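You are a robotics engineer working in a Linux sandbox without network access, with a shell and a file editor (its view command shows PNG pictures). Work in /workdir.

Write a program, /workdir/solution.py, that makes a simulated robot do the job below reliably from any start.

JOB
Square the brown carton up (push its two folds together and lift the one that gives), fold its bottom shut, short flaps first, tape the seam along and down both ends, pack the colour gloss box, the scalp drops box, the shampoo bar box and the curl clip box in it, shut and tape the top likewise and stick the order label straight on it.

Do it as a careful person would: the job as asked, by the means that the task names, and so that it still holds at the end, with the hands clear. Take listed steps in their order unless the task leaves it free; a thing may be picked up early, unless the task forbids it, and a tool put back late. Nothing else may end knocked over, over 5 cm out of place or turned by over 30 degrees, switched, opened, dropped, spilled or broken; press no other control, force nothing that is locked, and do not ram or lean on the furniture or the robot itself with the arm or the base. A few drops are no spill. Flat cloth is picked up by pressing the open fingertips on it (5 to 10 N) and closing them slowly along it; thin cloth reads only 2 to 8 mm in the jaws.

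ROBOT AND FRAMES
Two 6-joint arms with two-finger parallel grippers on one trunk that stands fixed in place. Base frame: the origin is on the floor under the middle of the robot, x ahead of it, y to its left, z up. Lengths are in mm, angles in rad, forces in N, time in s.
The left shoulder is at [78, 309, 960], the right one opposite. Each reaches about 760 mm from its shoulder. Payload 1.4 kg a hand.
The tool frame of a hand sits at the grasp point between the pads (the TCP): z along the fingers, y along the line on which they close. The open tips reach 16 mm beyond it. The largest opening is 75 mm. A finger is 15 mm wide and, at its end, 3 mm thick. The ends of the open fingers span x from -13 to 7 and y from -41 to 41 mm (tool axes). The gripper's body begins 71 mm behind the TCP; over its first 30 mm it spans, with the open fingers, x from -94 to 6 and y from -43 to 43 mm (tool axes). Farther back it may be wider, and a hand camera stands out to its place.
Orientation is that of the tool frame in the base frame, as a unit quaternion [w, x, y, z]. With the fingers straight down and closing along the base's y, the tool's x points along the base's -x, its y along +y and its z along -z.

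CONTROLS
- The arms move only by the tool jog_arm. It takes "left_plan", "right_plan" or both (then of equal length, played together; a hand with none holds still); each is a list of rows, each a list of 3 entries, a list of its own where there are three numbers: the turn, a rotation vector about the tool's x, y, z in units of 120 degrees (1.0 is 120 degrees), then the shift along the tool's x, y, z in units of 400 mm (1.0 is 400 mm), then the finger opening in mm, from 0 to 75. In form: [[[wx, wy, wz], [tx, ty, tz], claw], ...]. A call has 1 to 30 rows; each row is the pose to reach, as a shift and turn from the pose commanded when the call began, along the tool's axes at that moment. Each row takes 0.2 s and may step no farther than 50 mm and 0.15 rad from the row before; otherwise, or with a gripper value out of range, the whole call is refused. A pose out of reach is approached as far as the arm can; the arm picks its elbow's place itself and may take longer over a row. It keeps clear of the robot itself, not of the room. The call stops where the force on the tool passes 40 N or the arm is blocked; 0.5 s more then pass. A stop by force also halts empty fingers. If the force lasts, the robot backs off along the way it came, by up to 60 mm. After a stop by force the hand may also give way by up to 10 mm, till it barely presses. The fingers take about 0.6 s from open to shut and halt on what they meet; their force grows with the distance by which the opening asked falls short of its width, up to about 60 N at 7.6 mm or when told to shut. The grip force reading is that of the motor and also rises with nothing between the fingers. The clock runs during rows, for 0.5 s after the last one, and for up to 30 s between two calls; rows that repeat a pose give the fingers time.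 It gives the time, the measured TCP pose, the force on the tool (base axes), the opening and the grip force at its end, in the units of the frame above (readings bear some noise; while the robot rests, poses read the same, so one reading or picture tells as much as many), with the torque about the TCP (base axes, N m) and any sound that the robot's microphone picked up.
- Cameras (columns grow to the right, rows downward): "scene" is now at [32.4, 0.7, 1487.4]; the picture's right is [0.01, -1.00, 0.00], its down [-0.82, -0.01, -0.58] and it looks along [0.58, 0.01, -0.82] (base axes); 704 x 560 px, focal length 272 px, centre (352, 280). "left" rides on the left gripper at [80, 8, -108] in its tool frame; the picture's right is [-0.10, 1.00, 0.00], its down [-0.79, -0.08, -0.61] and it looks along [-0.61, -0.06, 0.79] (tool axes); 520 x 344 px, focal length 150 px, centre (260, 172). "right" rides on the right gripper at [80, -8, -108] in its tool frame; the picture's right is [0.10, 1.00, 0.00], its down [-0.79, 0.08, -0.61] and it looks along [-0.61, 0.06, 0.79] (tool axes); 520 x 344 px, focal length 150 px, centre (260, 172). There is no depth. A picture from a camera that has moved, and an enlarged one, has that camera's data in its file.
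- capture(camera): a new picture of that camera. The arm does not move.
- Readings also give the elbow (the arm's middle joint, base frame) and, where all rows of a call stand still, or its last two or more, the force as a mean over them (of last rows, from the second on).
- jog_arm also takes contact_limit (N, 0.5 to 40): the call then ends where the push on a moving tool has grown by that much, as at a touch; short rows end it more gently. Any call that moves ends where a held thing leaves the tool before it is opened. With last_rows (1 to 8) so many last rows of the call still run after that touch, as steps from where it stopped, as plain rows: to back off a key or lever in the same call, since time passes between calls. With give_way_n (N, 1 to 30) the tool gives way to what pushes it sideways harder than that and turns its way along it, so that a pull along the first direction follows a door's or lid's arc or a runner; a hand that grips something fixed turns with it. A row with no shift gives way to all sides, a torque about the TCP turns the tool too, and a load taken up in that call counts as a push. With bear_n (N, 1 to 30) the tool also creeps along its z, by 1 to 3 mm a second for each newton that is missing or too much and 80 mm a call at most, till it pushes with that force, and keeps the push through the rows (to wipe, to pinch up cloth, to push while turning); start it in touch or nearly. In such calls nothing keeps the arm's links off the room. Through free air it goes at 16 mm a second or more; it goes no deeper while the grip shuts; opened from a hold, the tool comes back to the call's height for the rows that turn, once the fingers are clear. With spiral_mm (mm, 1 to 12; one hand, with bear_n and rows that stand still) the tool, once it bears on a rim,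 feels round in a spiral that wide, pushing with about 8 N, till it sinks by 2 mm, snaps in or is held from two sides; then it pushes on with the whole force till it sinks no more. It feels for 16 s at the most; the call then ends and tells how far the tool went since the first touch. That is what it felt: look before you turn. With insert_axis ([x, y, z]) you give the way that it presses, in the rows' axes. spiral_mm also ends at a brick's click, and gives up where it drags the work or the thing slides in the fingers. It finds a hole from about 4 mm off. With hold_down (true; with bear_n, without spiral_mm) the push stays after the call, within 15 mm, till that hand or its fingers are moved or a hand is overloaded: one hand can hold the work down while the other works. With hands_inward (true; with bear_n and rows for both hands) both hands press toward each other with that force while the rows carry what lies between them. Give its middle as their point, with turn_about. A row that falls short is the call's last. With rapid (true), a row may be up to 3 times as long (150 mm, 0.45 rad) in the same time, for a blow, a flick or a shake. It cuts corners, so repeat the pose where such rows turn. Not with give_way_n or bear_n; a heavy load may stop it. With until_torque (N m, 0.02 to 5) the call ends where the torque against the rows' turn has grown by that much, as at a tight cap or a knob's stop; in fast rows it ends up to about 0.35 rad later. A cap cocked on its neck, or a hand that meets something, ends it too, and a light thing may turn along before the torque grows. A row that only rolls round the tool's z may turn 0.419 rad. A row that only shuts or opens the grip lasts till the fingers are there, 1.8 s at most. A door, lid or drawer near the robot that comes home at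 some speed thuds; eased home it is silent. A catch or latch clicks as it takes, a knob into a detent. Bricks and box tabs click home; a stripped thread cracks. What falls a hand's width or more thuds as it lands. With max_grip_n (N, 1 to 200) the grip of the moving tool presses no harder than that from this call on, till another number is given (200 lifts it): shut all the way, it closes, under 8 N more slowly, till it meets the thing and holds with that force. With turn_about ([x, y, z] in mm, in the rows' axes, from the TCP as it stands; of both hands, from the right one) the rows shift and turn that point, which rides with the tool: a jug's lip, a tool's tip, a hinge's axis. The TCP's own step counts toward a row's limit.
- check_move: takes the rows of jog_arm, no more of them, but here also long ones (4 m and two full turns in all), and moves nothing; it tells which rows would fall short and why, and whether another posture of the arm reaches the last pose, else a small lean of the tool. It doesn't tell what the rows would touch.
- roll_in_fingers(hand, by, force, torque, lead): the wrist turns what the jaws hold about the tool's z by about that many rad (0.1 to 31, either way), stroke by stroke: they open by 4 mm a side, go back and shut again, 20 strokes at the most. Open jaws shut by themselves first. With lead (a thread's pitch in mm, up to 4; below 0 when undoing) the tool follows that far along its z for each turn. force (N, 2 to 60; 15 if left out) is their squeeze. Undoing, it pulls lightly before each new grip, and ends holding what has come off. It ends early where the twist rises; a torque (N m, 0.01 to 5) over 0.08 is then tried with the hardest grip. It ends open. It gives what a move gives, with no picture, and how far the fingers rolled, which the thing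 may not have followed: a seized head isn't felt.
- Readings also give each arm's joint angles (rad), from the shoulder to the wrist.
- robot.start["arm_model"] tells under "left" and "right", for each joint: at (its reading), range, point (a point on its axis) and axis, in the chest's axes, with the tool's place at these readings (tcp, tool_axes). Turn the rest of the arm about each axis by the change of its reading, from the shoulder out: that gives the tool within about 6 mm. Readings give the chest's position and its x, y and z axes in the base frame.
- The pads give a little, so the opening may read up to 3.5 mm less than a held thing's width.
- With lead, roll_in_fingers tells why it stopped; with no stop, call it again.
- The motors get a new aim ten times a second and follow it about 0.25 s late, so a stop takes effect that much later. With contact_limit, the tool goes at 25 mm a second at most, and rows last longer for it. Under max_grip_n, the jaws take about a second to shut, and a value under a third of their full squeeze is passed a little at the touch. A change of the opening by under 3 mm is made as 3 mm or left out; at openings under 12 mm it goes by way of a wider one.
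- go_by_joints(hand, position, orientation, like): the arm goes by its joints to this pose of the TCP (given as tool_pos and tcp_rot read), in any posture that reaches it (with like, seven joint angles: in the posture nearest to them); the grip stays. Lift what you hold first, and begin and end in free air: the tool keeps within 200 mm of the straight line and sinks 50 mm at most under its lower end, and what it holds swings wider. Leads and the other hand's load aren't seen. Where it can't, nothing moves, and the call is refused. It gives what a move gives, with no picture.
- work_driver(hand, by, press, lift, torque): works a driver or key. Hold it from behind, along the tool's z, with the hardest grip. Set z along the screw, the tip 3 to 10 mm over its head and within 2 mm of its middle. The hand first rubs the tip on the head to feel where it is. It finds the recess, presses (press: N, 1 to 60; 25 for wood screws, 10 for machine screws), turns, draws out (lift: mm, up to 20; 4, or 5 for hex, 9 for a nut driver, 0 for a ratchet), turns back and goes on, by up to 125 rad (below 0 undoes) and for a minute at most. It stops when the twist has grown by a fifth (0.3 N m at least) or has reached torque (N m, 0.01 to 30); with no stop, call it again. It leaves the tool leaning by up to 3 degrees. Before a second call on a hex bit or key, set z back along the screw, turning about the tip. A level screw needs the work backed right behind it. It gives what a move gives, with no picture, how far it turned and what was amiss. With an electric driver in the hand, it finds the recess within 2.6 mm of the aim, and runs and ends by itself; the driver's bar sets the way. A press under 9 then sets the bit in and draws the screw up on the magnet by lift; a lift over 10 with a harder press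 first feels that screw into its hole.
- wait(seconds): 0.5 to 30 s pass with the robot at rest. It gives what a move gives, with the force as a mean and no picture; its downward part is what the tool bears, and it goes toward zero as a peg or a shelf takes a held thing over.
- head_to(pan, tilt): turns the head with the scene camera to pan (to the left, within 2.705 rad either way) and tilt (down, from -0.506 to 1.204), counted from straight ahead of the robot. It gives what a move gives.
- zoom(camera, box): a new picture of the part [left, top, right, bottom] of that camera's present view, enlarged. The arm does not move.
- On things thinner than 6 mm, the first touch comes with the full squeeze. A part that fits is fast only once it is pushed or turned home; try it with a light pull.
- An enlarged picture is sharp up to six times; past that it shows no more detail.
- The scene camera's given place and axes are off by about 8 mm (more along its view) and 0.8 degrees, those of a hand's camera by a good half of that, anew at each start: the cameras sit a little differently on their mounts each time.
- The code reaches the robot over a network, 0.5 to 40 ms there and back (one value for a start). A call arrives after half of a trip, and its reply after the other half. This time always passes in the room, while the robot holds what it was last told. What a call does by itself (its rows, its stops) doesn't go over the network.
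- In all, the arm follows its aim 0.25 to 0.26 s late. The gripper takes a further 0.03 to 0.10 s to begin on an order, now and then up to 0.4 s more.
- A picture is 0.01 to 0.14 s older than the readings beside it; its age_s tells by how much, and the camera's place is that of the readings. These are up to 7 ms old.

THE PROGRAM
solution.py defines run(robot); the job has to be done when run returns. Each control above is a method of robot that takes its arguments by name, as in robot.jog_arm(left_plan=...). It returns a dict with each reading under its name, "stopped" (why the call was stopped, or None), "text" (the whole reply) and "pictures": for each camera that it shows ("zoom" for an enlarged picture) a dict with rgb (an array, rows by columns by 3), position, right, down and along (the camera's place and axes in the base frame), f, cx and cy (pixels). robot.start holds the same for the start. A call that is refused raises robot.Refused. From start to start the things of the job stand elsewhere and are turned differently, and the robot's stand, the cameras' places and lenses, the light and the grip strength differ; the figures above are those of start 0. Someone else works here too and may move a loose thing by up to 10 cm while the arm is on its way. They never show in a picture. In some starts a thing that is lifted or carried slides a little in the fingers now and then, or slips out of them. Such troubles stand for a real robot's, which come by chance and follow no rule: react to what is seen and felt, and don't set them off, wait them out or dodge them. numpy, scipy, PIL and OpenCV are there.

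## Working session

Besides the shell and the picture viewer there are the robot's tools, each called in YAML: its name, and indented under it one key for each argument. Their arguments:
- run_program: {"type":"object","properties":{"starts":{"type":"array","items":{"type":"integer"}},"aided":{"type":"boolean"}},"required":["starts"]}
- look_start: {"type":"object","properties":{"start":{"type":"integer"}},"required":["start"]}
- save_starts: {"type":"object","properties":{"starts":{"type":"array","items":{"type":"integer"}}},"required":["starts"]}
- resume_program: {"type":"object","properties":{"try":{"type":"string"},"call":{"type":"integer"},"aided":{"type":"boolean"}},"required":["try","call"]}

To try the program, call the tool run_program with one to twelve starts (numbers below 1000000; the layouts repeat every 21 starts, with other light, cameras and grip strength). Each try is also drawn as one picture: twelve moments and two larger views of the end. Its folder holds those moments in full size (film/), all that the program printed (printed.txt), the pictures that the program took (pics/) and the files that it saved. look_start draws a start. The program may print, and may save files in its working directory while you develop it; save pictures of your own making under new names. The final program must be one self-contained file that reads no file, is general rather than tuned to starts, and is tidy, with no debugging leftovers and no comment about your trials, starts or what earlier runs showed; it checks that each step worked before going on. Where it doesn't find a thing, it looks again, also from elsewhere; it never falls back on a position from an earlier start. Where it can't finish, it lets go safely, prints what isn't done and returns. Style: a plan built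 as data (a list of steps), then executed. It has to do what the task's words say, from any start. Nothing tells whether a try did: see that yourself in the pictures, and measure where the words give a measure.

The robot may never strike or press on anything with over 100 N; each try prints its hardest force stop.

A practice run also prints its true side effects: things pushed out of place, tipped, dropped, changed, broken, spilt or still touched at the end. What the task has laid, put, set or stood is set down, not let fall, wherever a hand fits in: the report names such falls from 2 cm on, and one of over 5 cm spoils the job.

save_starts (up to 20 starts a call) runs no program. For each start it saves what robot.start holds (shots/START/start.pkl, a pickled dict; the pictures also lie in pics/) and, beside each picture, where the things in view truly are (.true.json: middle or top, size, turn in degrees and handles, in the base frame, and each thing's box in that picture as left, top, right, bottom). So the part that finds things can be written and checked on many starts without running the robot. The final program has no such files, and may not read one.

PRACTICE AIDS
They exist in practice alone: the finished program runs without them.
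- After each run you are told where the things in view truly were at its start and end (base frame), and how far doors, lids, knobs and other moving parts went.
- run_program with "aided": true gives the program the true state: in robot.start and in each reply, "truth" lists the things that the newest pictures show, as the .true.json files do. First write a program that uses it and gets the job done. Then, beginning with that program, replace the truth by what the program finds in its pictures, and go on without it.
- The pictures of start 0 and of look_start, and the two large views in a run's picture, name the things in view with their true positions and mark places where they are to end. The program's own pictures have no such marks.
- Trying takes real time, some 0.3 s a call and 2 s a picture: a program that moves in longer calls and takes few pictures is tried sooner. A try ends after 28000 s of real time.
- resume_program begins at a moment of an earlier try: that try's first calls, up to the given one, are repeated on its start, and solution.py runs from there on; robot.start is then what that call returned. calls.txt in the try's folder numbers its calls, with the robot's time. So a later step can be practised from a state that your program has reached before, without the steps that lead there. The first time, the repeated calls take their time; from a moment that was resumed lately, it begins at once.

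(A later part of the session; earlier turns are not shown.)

View /workdir/v/a.png

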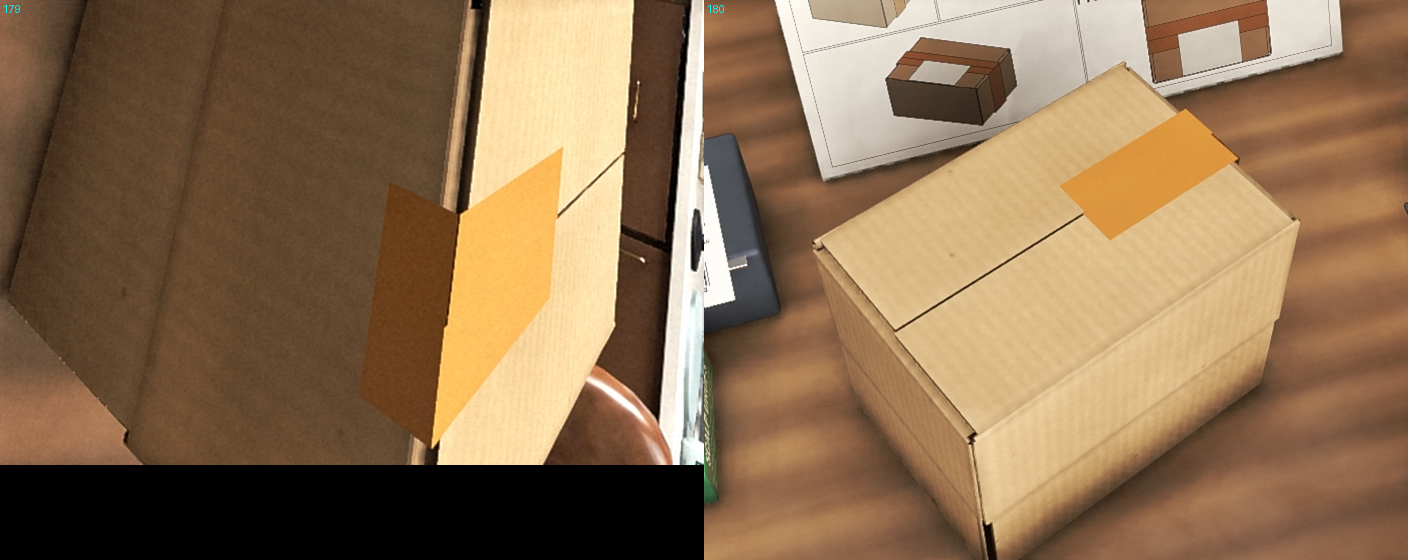

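```bash
cd /workdir; ls src dev; wc -l src/*
```

```text
dev:
cal.py
cal2.py
cal3.py
cal4.py
core.py
e1.py
e10.py
e11.py
e12.py
e13.py
e13b.py
e14.py
e2.py
e3.py
e4.py
e5.py
e6.py
e7.py
e8.py
e9.py
fake.py
fit.py
harness.py
ik.py
imp.py
kin.py
last.sh
layouts.py
lib0.py
mk.sh
mont.py
reach.py
reach2.py
vis.py
x1.py
x10.py
x11.py
x12.py
x2.py
x3.py
x4.py
x5.py
x6.py
x7.py
x8.py
x9.py

src:
10_geometry.py
20_arms.py
30_things.py
60_job.py
70_carton.py
72_flaps.py
74_tape.py
  126 src/10_geometry.py
  400 src/20_arms.py
   84 src/30_things.py
   53 src/60_job.py
  215 src/70_carton.py
   48 src/72_flaps.py
   71 src/74_tape.py
  997 total
```

```bash
cd /workdir; cat src/10_geometry.py src/20_arms.py
```

```text
"""Makes up a flat carton, packs four boxes in it, tapes it shut and labels it.

Lengths are in mm, forces in N, and angles in degrees except those of the joints.
"""
from dataclasses import dataclass, field, replace
from functools import lru_cache
from itertools import product

import cv2
import numpy as np
from scipy import ndimage, optimize
from scipy.spatial.transform import Rotation

# ---------------------------------------------------------------- geometry

EX, EY, EZ = np.eye(3)
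ZERO = np.zeros(3)


class Failed(Exception):
    """A step did not come out as it should."""


def vec(*values):
    return np.array(values, float)


def norm(v):
    return float(np.linalg.norm(v))


def unit(v):
    return np.asarray(v, float) / norm(v)


def sin(degrees):
    return np.sin(np.radians(degrees))


def cos(degrees):
    return np.cos(np.radians(degrees))


def heading(degrees):
    return vec(cos(degrees), sin(degrees), 0)


def azimuth(v):
    return float(np.degrees(np.arctan2(v[1], v[0])))


def wrap(degrees, period=360):
    return (degrees + period / 2) % period - period / 2


def level(v):
    return vec(v[0], v[1], 0)


def rot(axis, degrees):
    return Rotation.from_rotvec(unit(axis) * np.radians(degrees)).as_matrix()


def rotvec(R):
    return Rotation.from_matrix(R).as_rotvec()


def frame(z, x=None, y=None):
    """Axes with the given z, and x or y as near to the given one as can be."""
    z = unit(z)
    if x is None:
        x = np.cross(y, z)
    x = unit(x - z * (z @ x))
    return np.column_stack([x, np.cross(z, x), z])


@dataclass
class Solid:
    """A box in space: its middle, its axes as columns, and its size along them."""
    centre: np.ndarray
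    axes: np.ndarray
    size: np.ndarray

    def at(self, x, y, z):
        return self.centre + self.axes @ vec(x, y, z)

    @property
    def yaw(self):
        return azimuth(self.axes[:, 0])

    def corners(self):
        return self.centre + np.array(list(product((-0.5, 0.5), repeat=3))) * self.size @ self.axes.T

    def outline(self):
        """Points along the edges, as spheres of no size."""
        corners = self.corners()
        points = np.concatenate([np.linspace(corners[i], corners[i | bit], int(side / 20) + 2)
                                 for bit, side in zip((4, 2, 1), self.size) for i in range(8) if not i & bit])
        return np.column_stack([points, np.zeros(len(points))])


def standing(x, y, floor, yaw, size):
    return Solid(vec(x, y, floor + size[2] / 2), rot(EZ, yaw), vec(*size))


def gaps(spheres, solids):
    """Distance of each sphere (x, y, z, radius) from the nearest of the solids."""
    centres, axes, sizes = (np.array([getattr(s, k) for s in solids]) for k in ("centre", "axes", "size"))
    d = np.abs((spheres[None, :, :3] - centres[:, None]) @ axes) - sizes[:, None] / 2
    return (np.linalg.norm(np.maximum(d, 0), axis=2) + np.minimum(d.max(2), 0)).min(0) - spheres[:, 3]


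def clearance(solids, others):
    return float(gaps(np.vstack([solid.outline() for solid in solids]), others).min())


def best_of(options, score):
    """The option that scores highest; score is told the best so far, and may give up on an option that cannot beat it."""
    best, high = None, -np.inf
    for option in options:
        value = score(option, high)
        if value > high:
            best, high = option, value
    return best, high


# ---------------------------------------------------------------- the arms

SIDE = {"left": 1, "right": -1}
OTHER = {"left": "right", "right": "left"}
DOWN = np.diag([-1.0, 1.0, -1.0])
LOW = vec(-2.583, -1.536, 0.30, -1.536, 0.035, -2.059)
HIGH = vec(3.019, 2.059, 3.054, 1.536, 3.107, 2.059)
STIFFNESS = vec(80, 80, 80, 10, 10, 10)
FRICTION = np.radians([0.42, 1.3, 1.3, 1.4, 1.0, 0.7])
UPPER_ARM, FOREARM, FOREARM_RISE = 264.0, np.hypot(245, 60), np.arctan2(60, 245)
TIP = 16.0
OPEN = 75.0


def shoulder_of(hand):
    return vec(60, 300 * SIDE[hand], 960)


def inverse(hand, p, R):
    """Joint angles for a tool pose; beyond reach the elbow's angle comes out under its limit."""
    s = SIDE[hand]
    z = R[:, 2]
    w = p - 166.3 * z - 44 * R[:, 0] - shoulder_of(hand)
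    yaw = np.arctan2(w[1], w[0])
    out, across = vec(np.cos(yaw), np.sin(yaw), 0), vec(-np.sin(yaw), np.cos(yaw), 0)
    pitch = np.arctan2(-z[2], z @ out)
    r, h = np.hypot(w[0], w[1]) - 20 - 74 * np.cos(pitch), w[2] + 74 * np.sin(pitch)
    span = np.hypot(r, h)
    shoulder = np.arctan2(r, h) - np.arccos(np.clip((UPPER_ARM**2 + span**2 - FOREARM**2) / (2 * UPPER_ARM * span), -1, 1))
    fore = FOREARM_RISE - np.arctan2(h - UPPER_ARM * np.cos(shoulder), r - UPPER_ARM * np.sin(shoulder))
    elbow = fore - shoulder + np.pi / 2 - max(0.0, span - UPPER_ARM - FOREARM) / 100
    x0 = -np.sin(pitch) * out - np.cos(pitch) * EZ
    roll = np.arctan2(-R[:, 1] @ x0, R[:, 0] @ x0)
    return vec(-s * yaw, shoulder, elbow, pitch - fore, np.pi / 2 + s * np.arcsin(np.clip(z @ across, -1, 1)), -s * roll)


def turn_about(axis, angle):
    R, i, j = np.eye(3), (axis + 1) % 3, (axis + 2) % 3
    R[i, i] = R[j, j] = np.cos(angle)
    R[j, i] = np.sin(angle)
    R[i, j] = -R[j, i]
    return R


def chain(hand, q):
    """Tool position and axes, and a point on and the direction of each joint's axis."""
    s = SIDE[hand]
    R0 = turn_about(2, -s * q[0])
    R1 = R0 @ turn_about(1, q[1])
    R2 = R1 @ turn_about(1, q[2] - np.pi / 2)
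    R3 = R2 @ turn_about(1, q[3])
    R4 = R3 @ turn_about(2, s * (q[4] - np.pi / 2))
    R5 = R4 @ turn_about(0, -s * q[5])
    base = shoulder_of(hand)
    shoulder = base + 20 * R0[:, 0]
    elbow = shoulder + UPPER_ARM * R1[:, 2]
    wrist = elbow + R2 @ vec(245, 0, 60)
    hub = wrist + 74 * R3[:, 0]
    tcp = hub + R5 @ vec(166.3, 0, -44)
    axes = np.array([-s * EZ, R0[:, 1], R0[:, 1], R0[:, 1], s * R3[:, 2], -s * R4[:, 0]])
    return tcp, np.column_stack([-R5[:, 2], R5[:, 1], R5[:, 0]]), np.array([base, shoulder, elbow, wrist, hub, hub]), axes


def jacobian(hand, q):
    tcp, _, points, axes = chain(hand, q)
    return np.vstack([np.cross(axes, tcp - points).T / 1000, axes.T])


@dataclass
class Way:
    """A waypoint: TCP position, tool axes, opening, and the force and torque to exert there. None keeps the last."""
    p: np.ndarray = None
    R: np.ndarray = None
    grip: float = None
    force: np.ndarray = None
    torque: np.ndarray = None

    def after(self, last):
        return replace(last, **{k: v for k, v in vars(self).items() if v is not None})

    def toward(self, other, f):
        R = self.R @ Rotation.from_rotvec(rotvec(self.R.T @ other.R) * f).as_matrix()
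        return Way(self.p + f * (other.p - self.p), R, other.grip,
                   self.force + f * (other.force - self.force), self.torque + f * (other.torque - self.torque))

    def moved(self, shift, force=None):
        return replace(self, p=self.p + shift, force=self.force if force is None else force)

    @property
    def tip(self):
        return self.p + TIP * self.R[:, 2]


def tip_at(point, R, grip=0.0, force=ZERO):
    return Way(point - TIP * R[:, 2], R, grip, force, np.cross(TIP * R[:, 2], force) / 1000)


def touching(point, way, R, push=0.0):
    """The shut fingertips on a face, pushing this way into it; a push under 0 is a gap of so many mm."""
    local = way @ R
    corner = vec(4.0 if local[0] > 0 else -9.0, np.copysign(3.0, local[1]), 0)
    return tip_at(point - (corner @ local + max(-push, 0)) * way, R, force=max(push, 0) * way)


@dataclass
class Load:
    """What a hand holds, in tool axes: its weight, its centre of mass and spheres that wrap it."""
    weight: float = 0.0
    centre: np.ndarray = field(default_factory=lambda: ZERO)
    spheres: np.ndarray = field(default_factory=lambda: np.empty((0, 4)))


@lru_cache(maxsize=None)
def hand_spheres(hand, grip):
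    """Spheres that wrap the fingers (from the tips on), the gripper and its camera, in tool axes."""
    finger = [(-3, 2, 11, 6), (-3, 3, 0, 8), (-5, 5, -15, 10), (-6, 7, -34, 12), (-24, 7, -38, 11), (-8, 11, -56, 15), (-34, 11, -58, 15), (-60, 9, -63, 12)]
    fingers = [(x, s * (grip / 2 + y), z, r) for x, y, z, r in finger for s in (1, -1)]
    body = [(x, y, -88, 22) for x in (-76, -44, -12) for y in (-26, 0, 26)]
    motor = [(-44, 0, -125, 36), (-44, 0, -166, 40)]
    camera = [(80, 8 * SIDE[hand], -108, 20), (52, 4 * SIDE[hand], -112, 14), (22, 0, -112, 16)]
    return np.array(fingers + body + motor + camera, float)


class Arm:
    """One arm's true state, and what its soft joints must be told to get where they should be.

    Its true joint angles lie by zero off their readings, and the whole arm by shift off its drawing.
    """

    def __init__(self, hand, reading, zero=np.zeros(6), shift=ZERO):
        self.hand, self.zero, self.shift = hand, zero, shift
        self.read(reading)
        self.command = self.q.copy()
        self.band = np.array([-FRICTION, FRICTION])
        self.sense = np.zeros(6, int)
        self.load = Load()
        self.goal = Way(self.p, self.R, OPEN, ZERO, ZERO)

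    def read(self, reading):
        self.q = np.delete(reading[self.hand + "_joint angles"], 2) + self.zero
        self.p, self.R = self.pose(self.q)
        self.width = reading[self.hand + "_width"]

    def pose(self, q):
        p, R = chain(self.hand, q)[:2]
        return p + self.shift, R

    def solve(self, way):
        return inverse(self.hand, way.p - self.shift, way.R)

    def within(self, q, room):
        return np.clip(q, LOW + self.zero + room, HIGH + self.zero - room)

    def margin(self, way):
        """How far the joint nearest to a limit is from it at this waypoint."""
        q = self.solve(way) - self.zero
        return float(min((q - LOW).min(), (HIGH - q).min()))

    @property
    def tip(self):
        return self.p + TIP * self.R[:, 2]

    def spheres(self, q, grip):
        tcp, R, (_, shoulder, elbow, wrist, _, _), _ = chain(self.hand, q)
        local = np.vstack([hand_spheres(self.hand, round(grip)), self.load.spheres])
        links = [(*(wrist + f * (elbow - wrist)), 48) for f in (0, 0.25, 0.5, 0.75, 1)] + [(*(elbow + shoulder) / 2, 50)]
        return np.vstack([np.column_stack([tcp + local[:, :3] @ R.T, local[:, 3]]), links]) + np.r_[self.shift, 0]

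    def spheres_at(self, way):
        return self.spheres(self.solve(way), way.grip)

    def give(self, way, q):
        """How far the joints yield to the load and to the force wanted."""
        up = self.load.weight * EZ
        wrench = np.r_[way.force + up, way.torque + np.cross(way.R @ self.load.centre / 1000, up)]
        return jacobian(self.hand, q).T @ wrench / STIFFNESS

    def commands(self, ways):
        """Joint commands that lead the waypoints by what friction and force take."""
        at, out = self.q.copy(), []
        for way in ways:
            q = self.solve(way)
            moves = np.abs(q - at) > 0.0015
            self.sense = np.where(moves, np.sign(q - at), self.sense).astype(int)
            at = np.where(moves, q, at)
            lead = np.where(self.sense > 0, self.band[1], np.where(self.sense < 0, self.band[0], 0))
            out.append(self.within(at + lead + self.give(way, q), 0.015))
        return out

    def learn(self, before):
        """After a move through free air: take the lag of each joint that slid as its friction."""
        lag = self.command - self.q - self.give(self.goal, self.q)
        short = (self.solve(self.goal) - self.q) * self.sense > 0
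        for j, sense in enumerate(self.sense):
            if sense and (short[j] or abs(self.q[j] - before[j]) > 0.003):
                self.band[int(sense > 0), j] = sense * np.clip(sense * lag[j], 0, 2.2 * FRICTION[j])

    def miss(self):
        return norm(self.p - self.goal.p), np.degrees(norm(rotvec(self.R.T @ self.goal.R)))


def apart(a, b):
    """The gap between two sets of spheres."""
    return float((np.linalg.norm(a[:, None, :3] - b[None, :, :3], axis=2) - a[:, None, 3] - b[None, :, 3]).min())


class Router:
    """Finds a way through free air for one arm, in joint space."""
    STRIDE = 0.06

    def __init__(self, arm, goal, solids, other=None):
        self.arm, self.solids, self.other = arm, solids, other
        self.clear = 28.0
        self.grips = {arm.goal.grip, goal.grip}
        self.start, self.end = arm.solve(arm.goal), arm.solve(goal)
        self.ends = [(s[:, :3], self.gaps(s)) for s in map(self.spheres, (self.start, self.end))]

    def spheres(self, q):
        return np.vstack([self.arm.spheres(q, grip) for grip in self.grips])

    def gaps(self, spheres):
        gap = gaps(spheres, self.solids)
        if self.other is not None:
            between = np.linalg.norm(spheres[:, None, :3] - self.other[None, :, :3], axis=2) - self.other[None, :, 3]
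            gap = np.minimum(gap, between.min(1) - spheres[:, 3])
        return gap

    def free(self, q):
        """Clear of everything; near either end of the way, by as little as the end itself is."""
        spheres = self.spheres(q)
        need = np.min([gap - 4 + 0.15 * np.linalg.norm(spheres[:, :3] - at, axis=1) for at, gap in self.ends], 0)
        return bool((self.gaps(spheres) >= np.minimum(need, self.clear)).all())

    def line(self, a, b):
        n = int(np.abs(b - a).max() / self.STRIDE) + 1
        return [a + (b - a) * k / n for k in range(1, n + 1)]

    def open(self, *nodes):
        return all(self.free(q) for a, b in zip(nodes, nodes[1:]) for q in self.line(a, b))

    def retreats(self, q):
        """Postures that lie a clear stretch up or back from this one."""
        p, R = self.arm.pose(q)
        shifts = [d * r for r in (50, 110, 180) for d in (EZ, -R[:, 2], unit(EZ - R[:, 2]))]
        postures = (self.arm.within(self.arm.solve(Way(p + shift, R)), 0.1) for shift in shifts)
        return [q] + [r for r in postures if self.open(q, r)]

    def nodes(self):
        if self.open(self.start, self.end):
            return [self.start, self.end]
        firsts, lasts = self.retreats(self.start), self.retreats(self.end)

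        def length(vias):
            return np.abs(np.diff([self.start, *vias, self.end], axis=0)).max(1).sum()

        for vias in sorted(product(firsts, lasts), key=length)[:40]:
            if self.open(*vias):
                return [self.start, *vias, self.end]
        rng = np.random.default_rng(0)
        for spread in np.linspace(0.2, 1.0, 250):
            a, b = firsts[rng.integers(len(firsts))], lasts[rng.integers(len(lasts))]
            via = self.arm.within(a + rng.random() * (b - a) + spread * rng.normal(size=6) * vec(0.7, 0.6, 0.6, 0.8, 0.6, 0.4), 0.1)
            if self.free(via) and self.open(a, via, b):
                return [self.start, a, via, b, self.end]
        return None

    def path(self):
        nodes = self.nodes()
        if nodes is None:
            self.clear = 10.0
            nodes = self.nodes()
        return nodes and [q for a, b in zip(nodes, nodes[1:]) if norm(b - a) > 1e-6 for q in self.line(a, b)] + [self.end]


class Body:
    """Moves the two arms."""

    def __init__(self, robot):
        self.robot = robot
        self.last = robot.start
        self.arms = {hand: Arm(hand, self.last) for hand in SIDE}
        self.left, self.right = self.arms["left"], self.arms["right"]

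    def take(self, reply):
        self.last = reply
        for arm in self.arms.values():
            arm.read(reply)
        return reply

    def wait(self, seconds):
        self.take(self.robot.wait(seconds=seconds))

    def play(self, rows, **options):
        """Send joint commands with openings, cut up to suit the limits of a row and of a call."""
        def told(h, q):
            return chain(h, q - self.arms[h].zero)[:2]

        poses = {h: [told(h, self.arms[h].command) + (None, self.arms[h].command)] for h in rows}
        for row in zip(*rows.values()):
            parts = 1
            for h, (q, _) in zip(rows, row):
                (p, R), (p0, R0) = told(h, q), poses[h][-1][:2]
                parts = max(parts, int(norm(p - p0) / 46) + 1, int(norm(rotvec(R0.T @ R)) / 0.14) + 1)
            for h, (q, grip) in zip(rows, row):
                poses[h] += [told(h, part) + (grip, part) for part in np.linspace(poses[h][-1][3], q, parts + 1)[1:]]
        done, total = 0, len(poses[next(iter(rows))]) - 1
        while done < total:
            end = done + 1
            while end < min(done + 30, total) and all(np.trace(ps[done][1].T @ ps[end + 1][1]) > -0.5 for ps in poses.values()):
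                end += 1
            plans = {}
            for h, ps in poses.items():
                p0, R0 = ps[done][:2]
                plans[h + "_plan"] = [[(rotvec(R0.T @ R) / np.radians(120)).tolist(), (R0.T @ (p - p0) / 400).tolist(), float(grip)]
                                      for p, R, grip, _ in ps[done + 1:end + 1]]
            stopped = self.take(self.robot.jog_arm(**plans, **options))["stopped"]
            for h, ps in poses.items():
                self.arms[h].command = self.arms[h].q.copy() if stopped else ps[end][3]
            if stopped:
                return False
            done = end
        return True

    def move(self, left=None, right=None, step=35, turn=7, hold=0, exact=0, **options):
        """Straight from waypoint to waypoint, by at most step and turn a row; with exact, set right at the end so many times."""
        paths = {}
        for h, ways in (("left", left), ("right", right)):
            if ways is not None:
                paths[h] = [self.arms[h].goal]
                for way in ways if isinstance(ways, list) else [ways]:
                    paths[h].append(way.after(paths[h][-1]))
        fine = {h: [] for h in paths}
        for i in range(1, max(map(len, paths.values()))):
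            legs = {h: (path[min(i - 1, len(path) - 1)], path[min(i, len(path) - 1)]) for h, path in paths.items()}
            n = max(int(max(norm(b.p - a.p) / step, np.degrees(norm(rotvec(a.R.T @ b.R))) / turn, norm(b.force - a.force) / 3) - 1e-6) + 1
                    for a, b in legs.values())
            for h, (a, b) in legs.items():
                fine[h] += [a.toward(b, k / n) for k in range(1, n + 1)]
        for _ in range(exact + 1):
            before, rows = {h: self.arms[h].q.copy() for h in fine}, {}
            for h, ways in fine.items():
                ways = ways + ways[-1:] * max(hold, 2 if exact else 0)
                rows[h] = list(zip(self.arms[h].commands(ways), (way.grip for way in ways)))
                self.arms[h].goal = ways[-1]
            if not self.play(rows, **options):
                return False
            if exact:
                for h in fine:
                    self.arms[h].learn(before[h])
            if all(off < 1.5 and turned < 0.7 for off, turned in (self.arms[h].miss() for h in fine)):
                break
            fine = {h: ways[-1:] for h, ways in fine.items()}
        return True

    def follow(self, paths, goals, exact):
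        """Along paths in joint space, all ending together."""
        n = max(len(path) for path in paths.values()) * 2 // 3 + 1
        ways = {}
        for h, path in paths.items():
            ways[h] = [Way(*self.arms[h].pose(path[int(np.ceil(len(path) * k / n)) - 1]), goals[h].grip if 3 * k > n else None, ZERO, ZERO)
                       for k in range(1, n)] + [goals[h]]
        if not self.move(**ways, step=46, turn=8, exact=exact) or any(self.arms[h].miss()[0] > 30 for h in paths):
            raise Failed("an arm was held up on its way")

    def travel(self, solids, exact=0, **goals):
        """Through free air, round the solids and round each other."""
        goals = {h: way.after(replace(self.arms[h].goal, force=ZERO, torque=ZERO)) for h, way in goals.items()}
        now = {h: arm.spheres_at(arm.goal) for h, arm in self.arms.items()}
        if len(goals) == 2:
            paths = {h: Router(self.arms[h], goals[h], solids).path() for h in goals}
            if all(paths.values()):
                spheres = [[self.arms[h].spheres(path[int(f * (len(path) - 1))], goals[h].grip) for h, path in paths.items()]
                           for f in np.linspace(0, 1, 25)]
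                between = [apart(*pair) for pair in spheres]
                if min(between) >= min(35, between[0] - 2, between[-1] - 2):
                    return self.follow(paths, goals, exact)
        for order in (list(goals), list(goals)[::-1])[:len(goals)]:
            there, paths = dict(now), {}
            for h in order:
                paths[h] = Router(self.arms[h], goals[h], solids, there[OTHER[h]]).path()
                there[h] = self.arms[h].spheres_at(goals[h])
            if all(paths.values()):
                for h in order:
                    self.follow({h: paths[h]}, goals, exact)
                return None
        raise Failed("no free way for the arm")

    def ease(self, hand, stations, enough=-np.inf):
        """How comfortably the arm takes these waypoints, each among its solids: 1 with room to spare, 0 at a limit or in touch.

        The fingertips may touch, and the rest of the fingers needs less room than the hand.
        """
        ease = min(self.arms[hand].margin(way) for way, _ in stations) / 0.3
        for way, solids in stations:
            if ease > enough and solids:
                gap = gaps(self.arms[hand].spheres_at(way), solids)
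                ease = min(ease, gap[6:16].min() / 12, gap[16:].min() / 25)
        return ease
```

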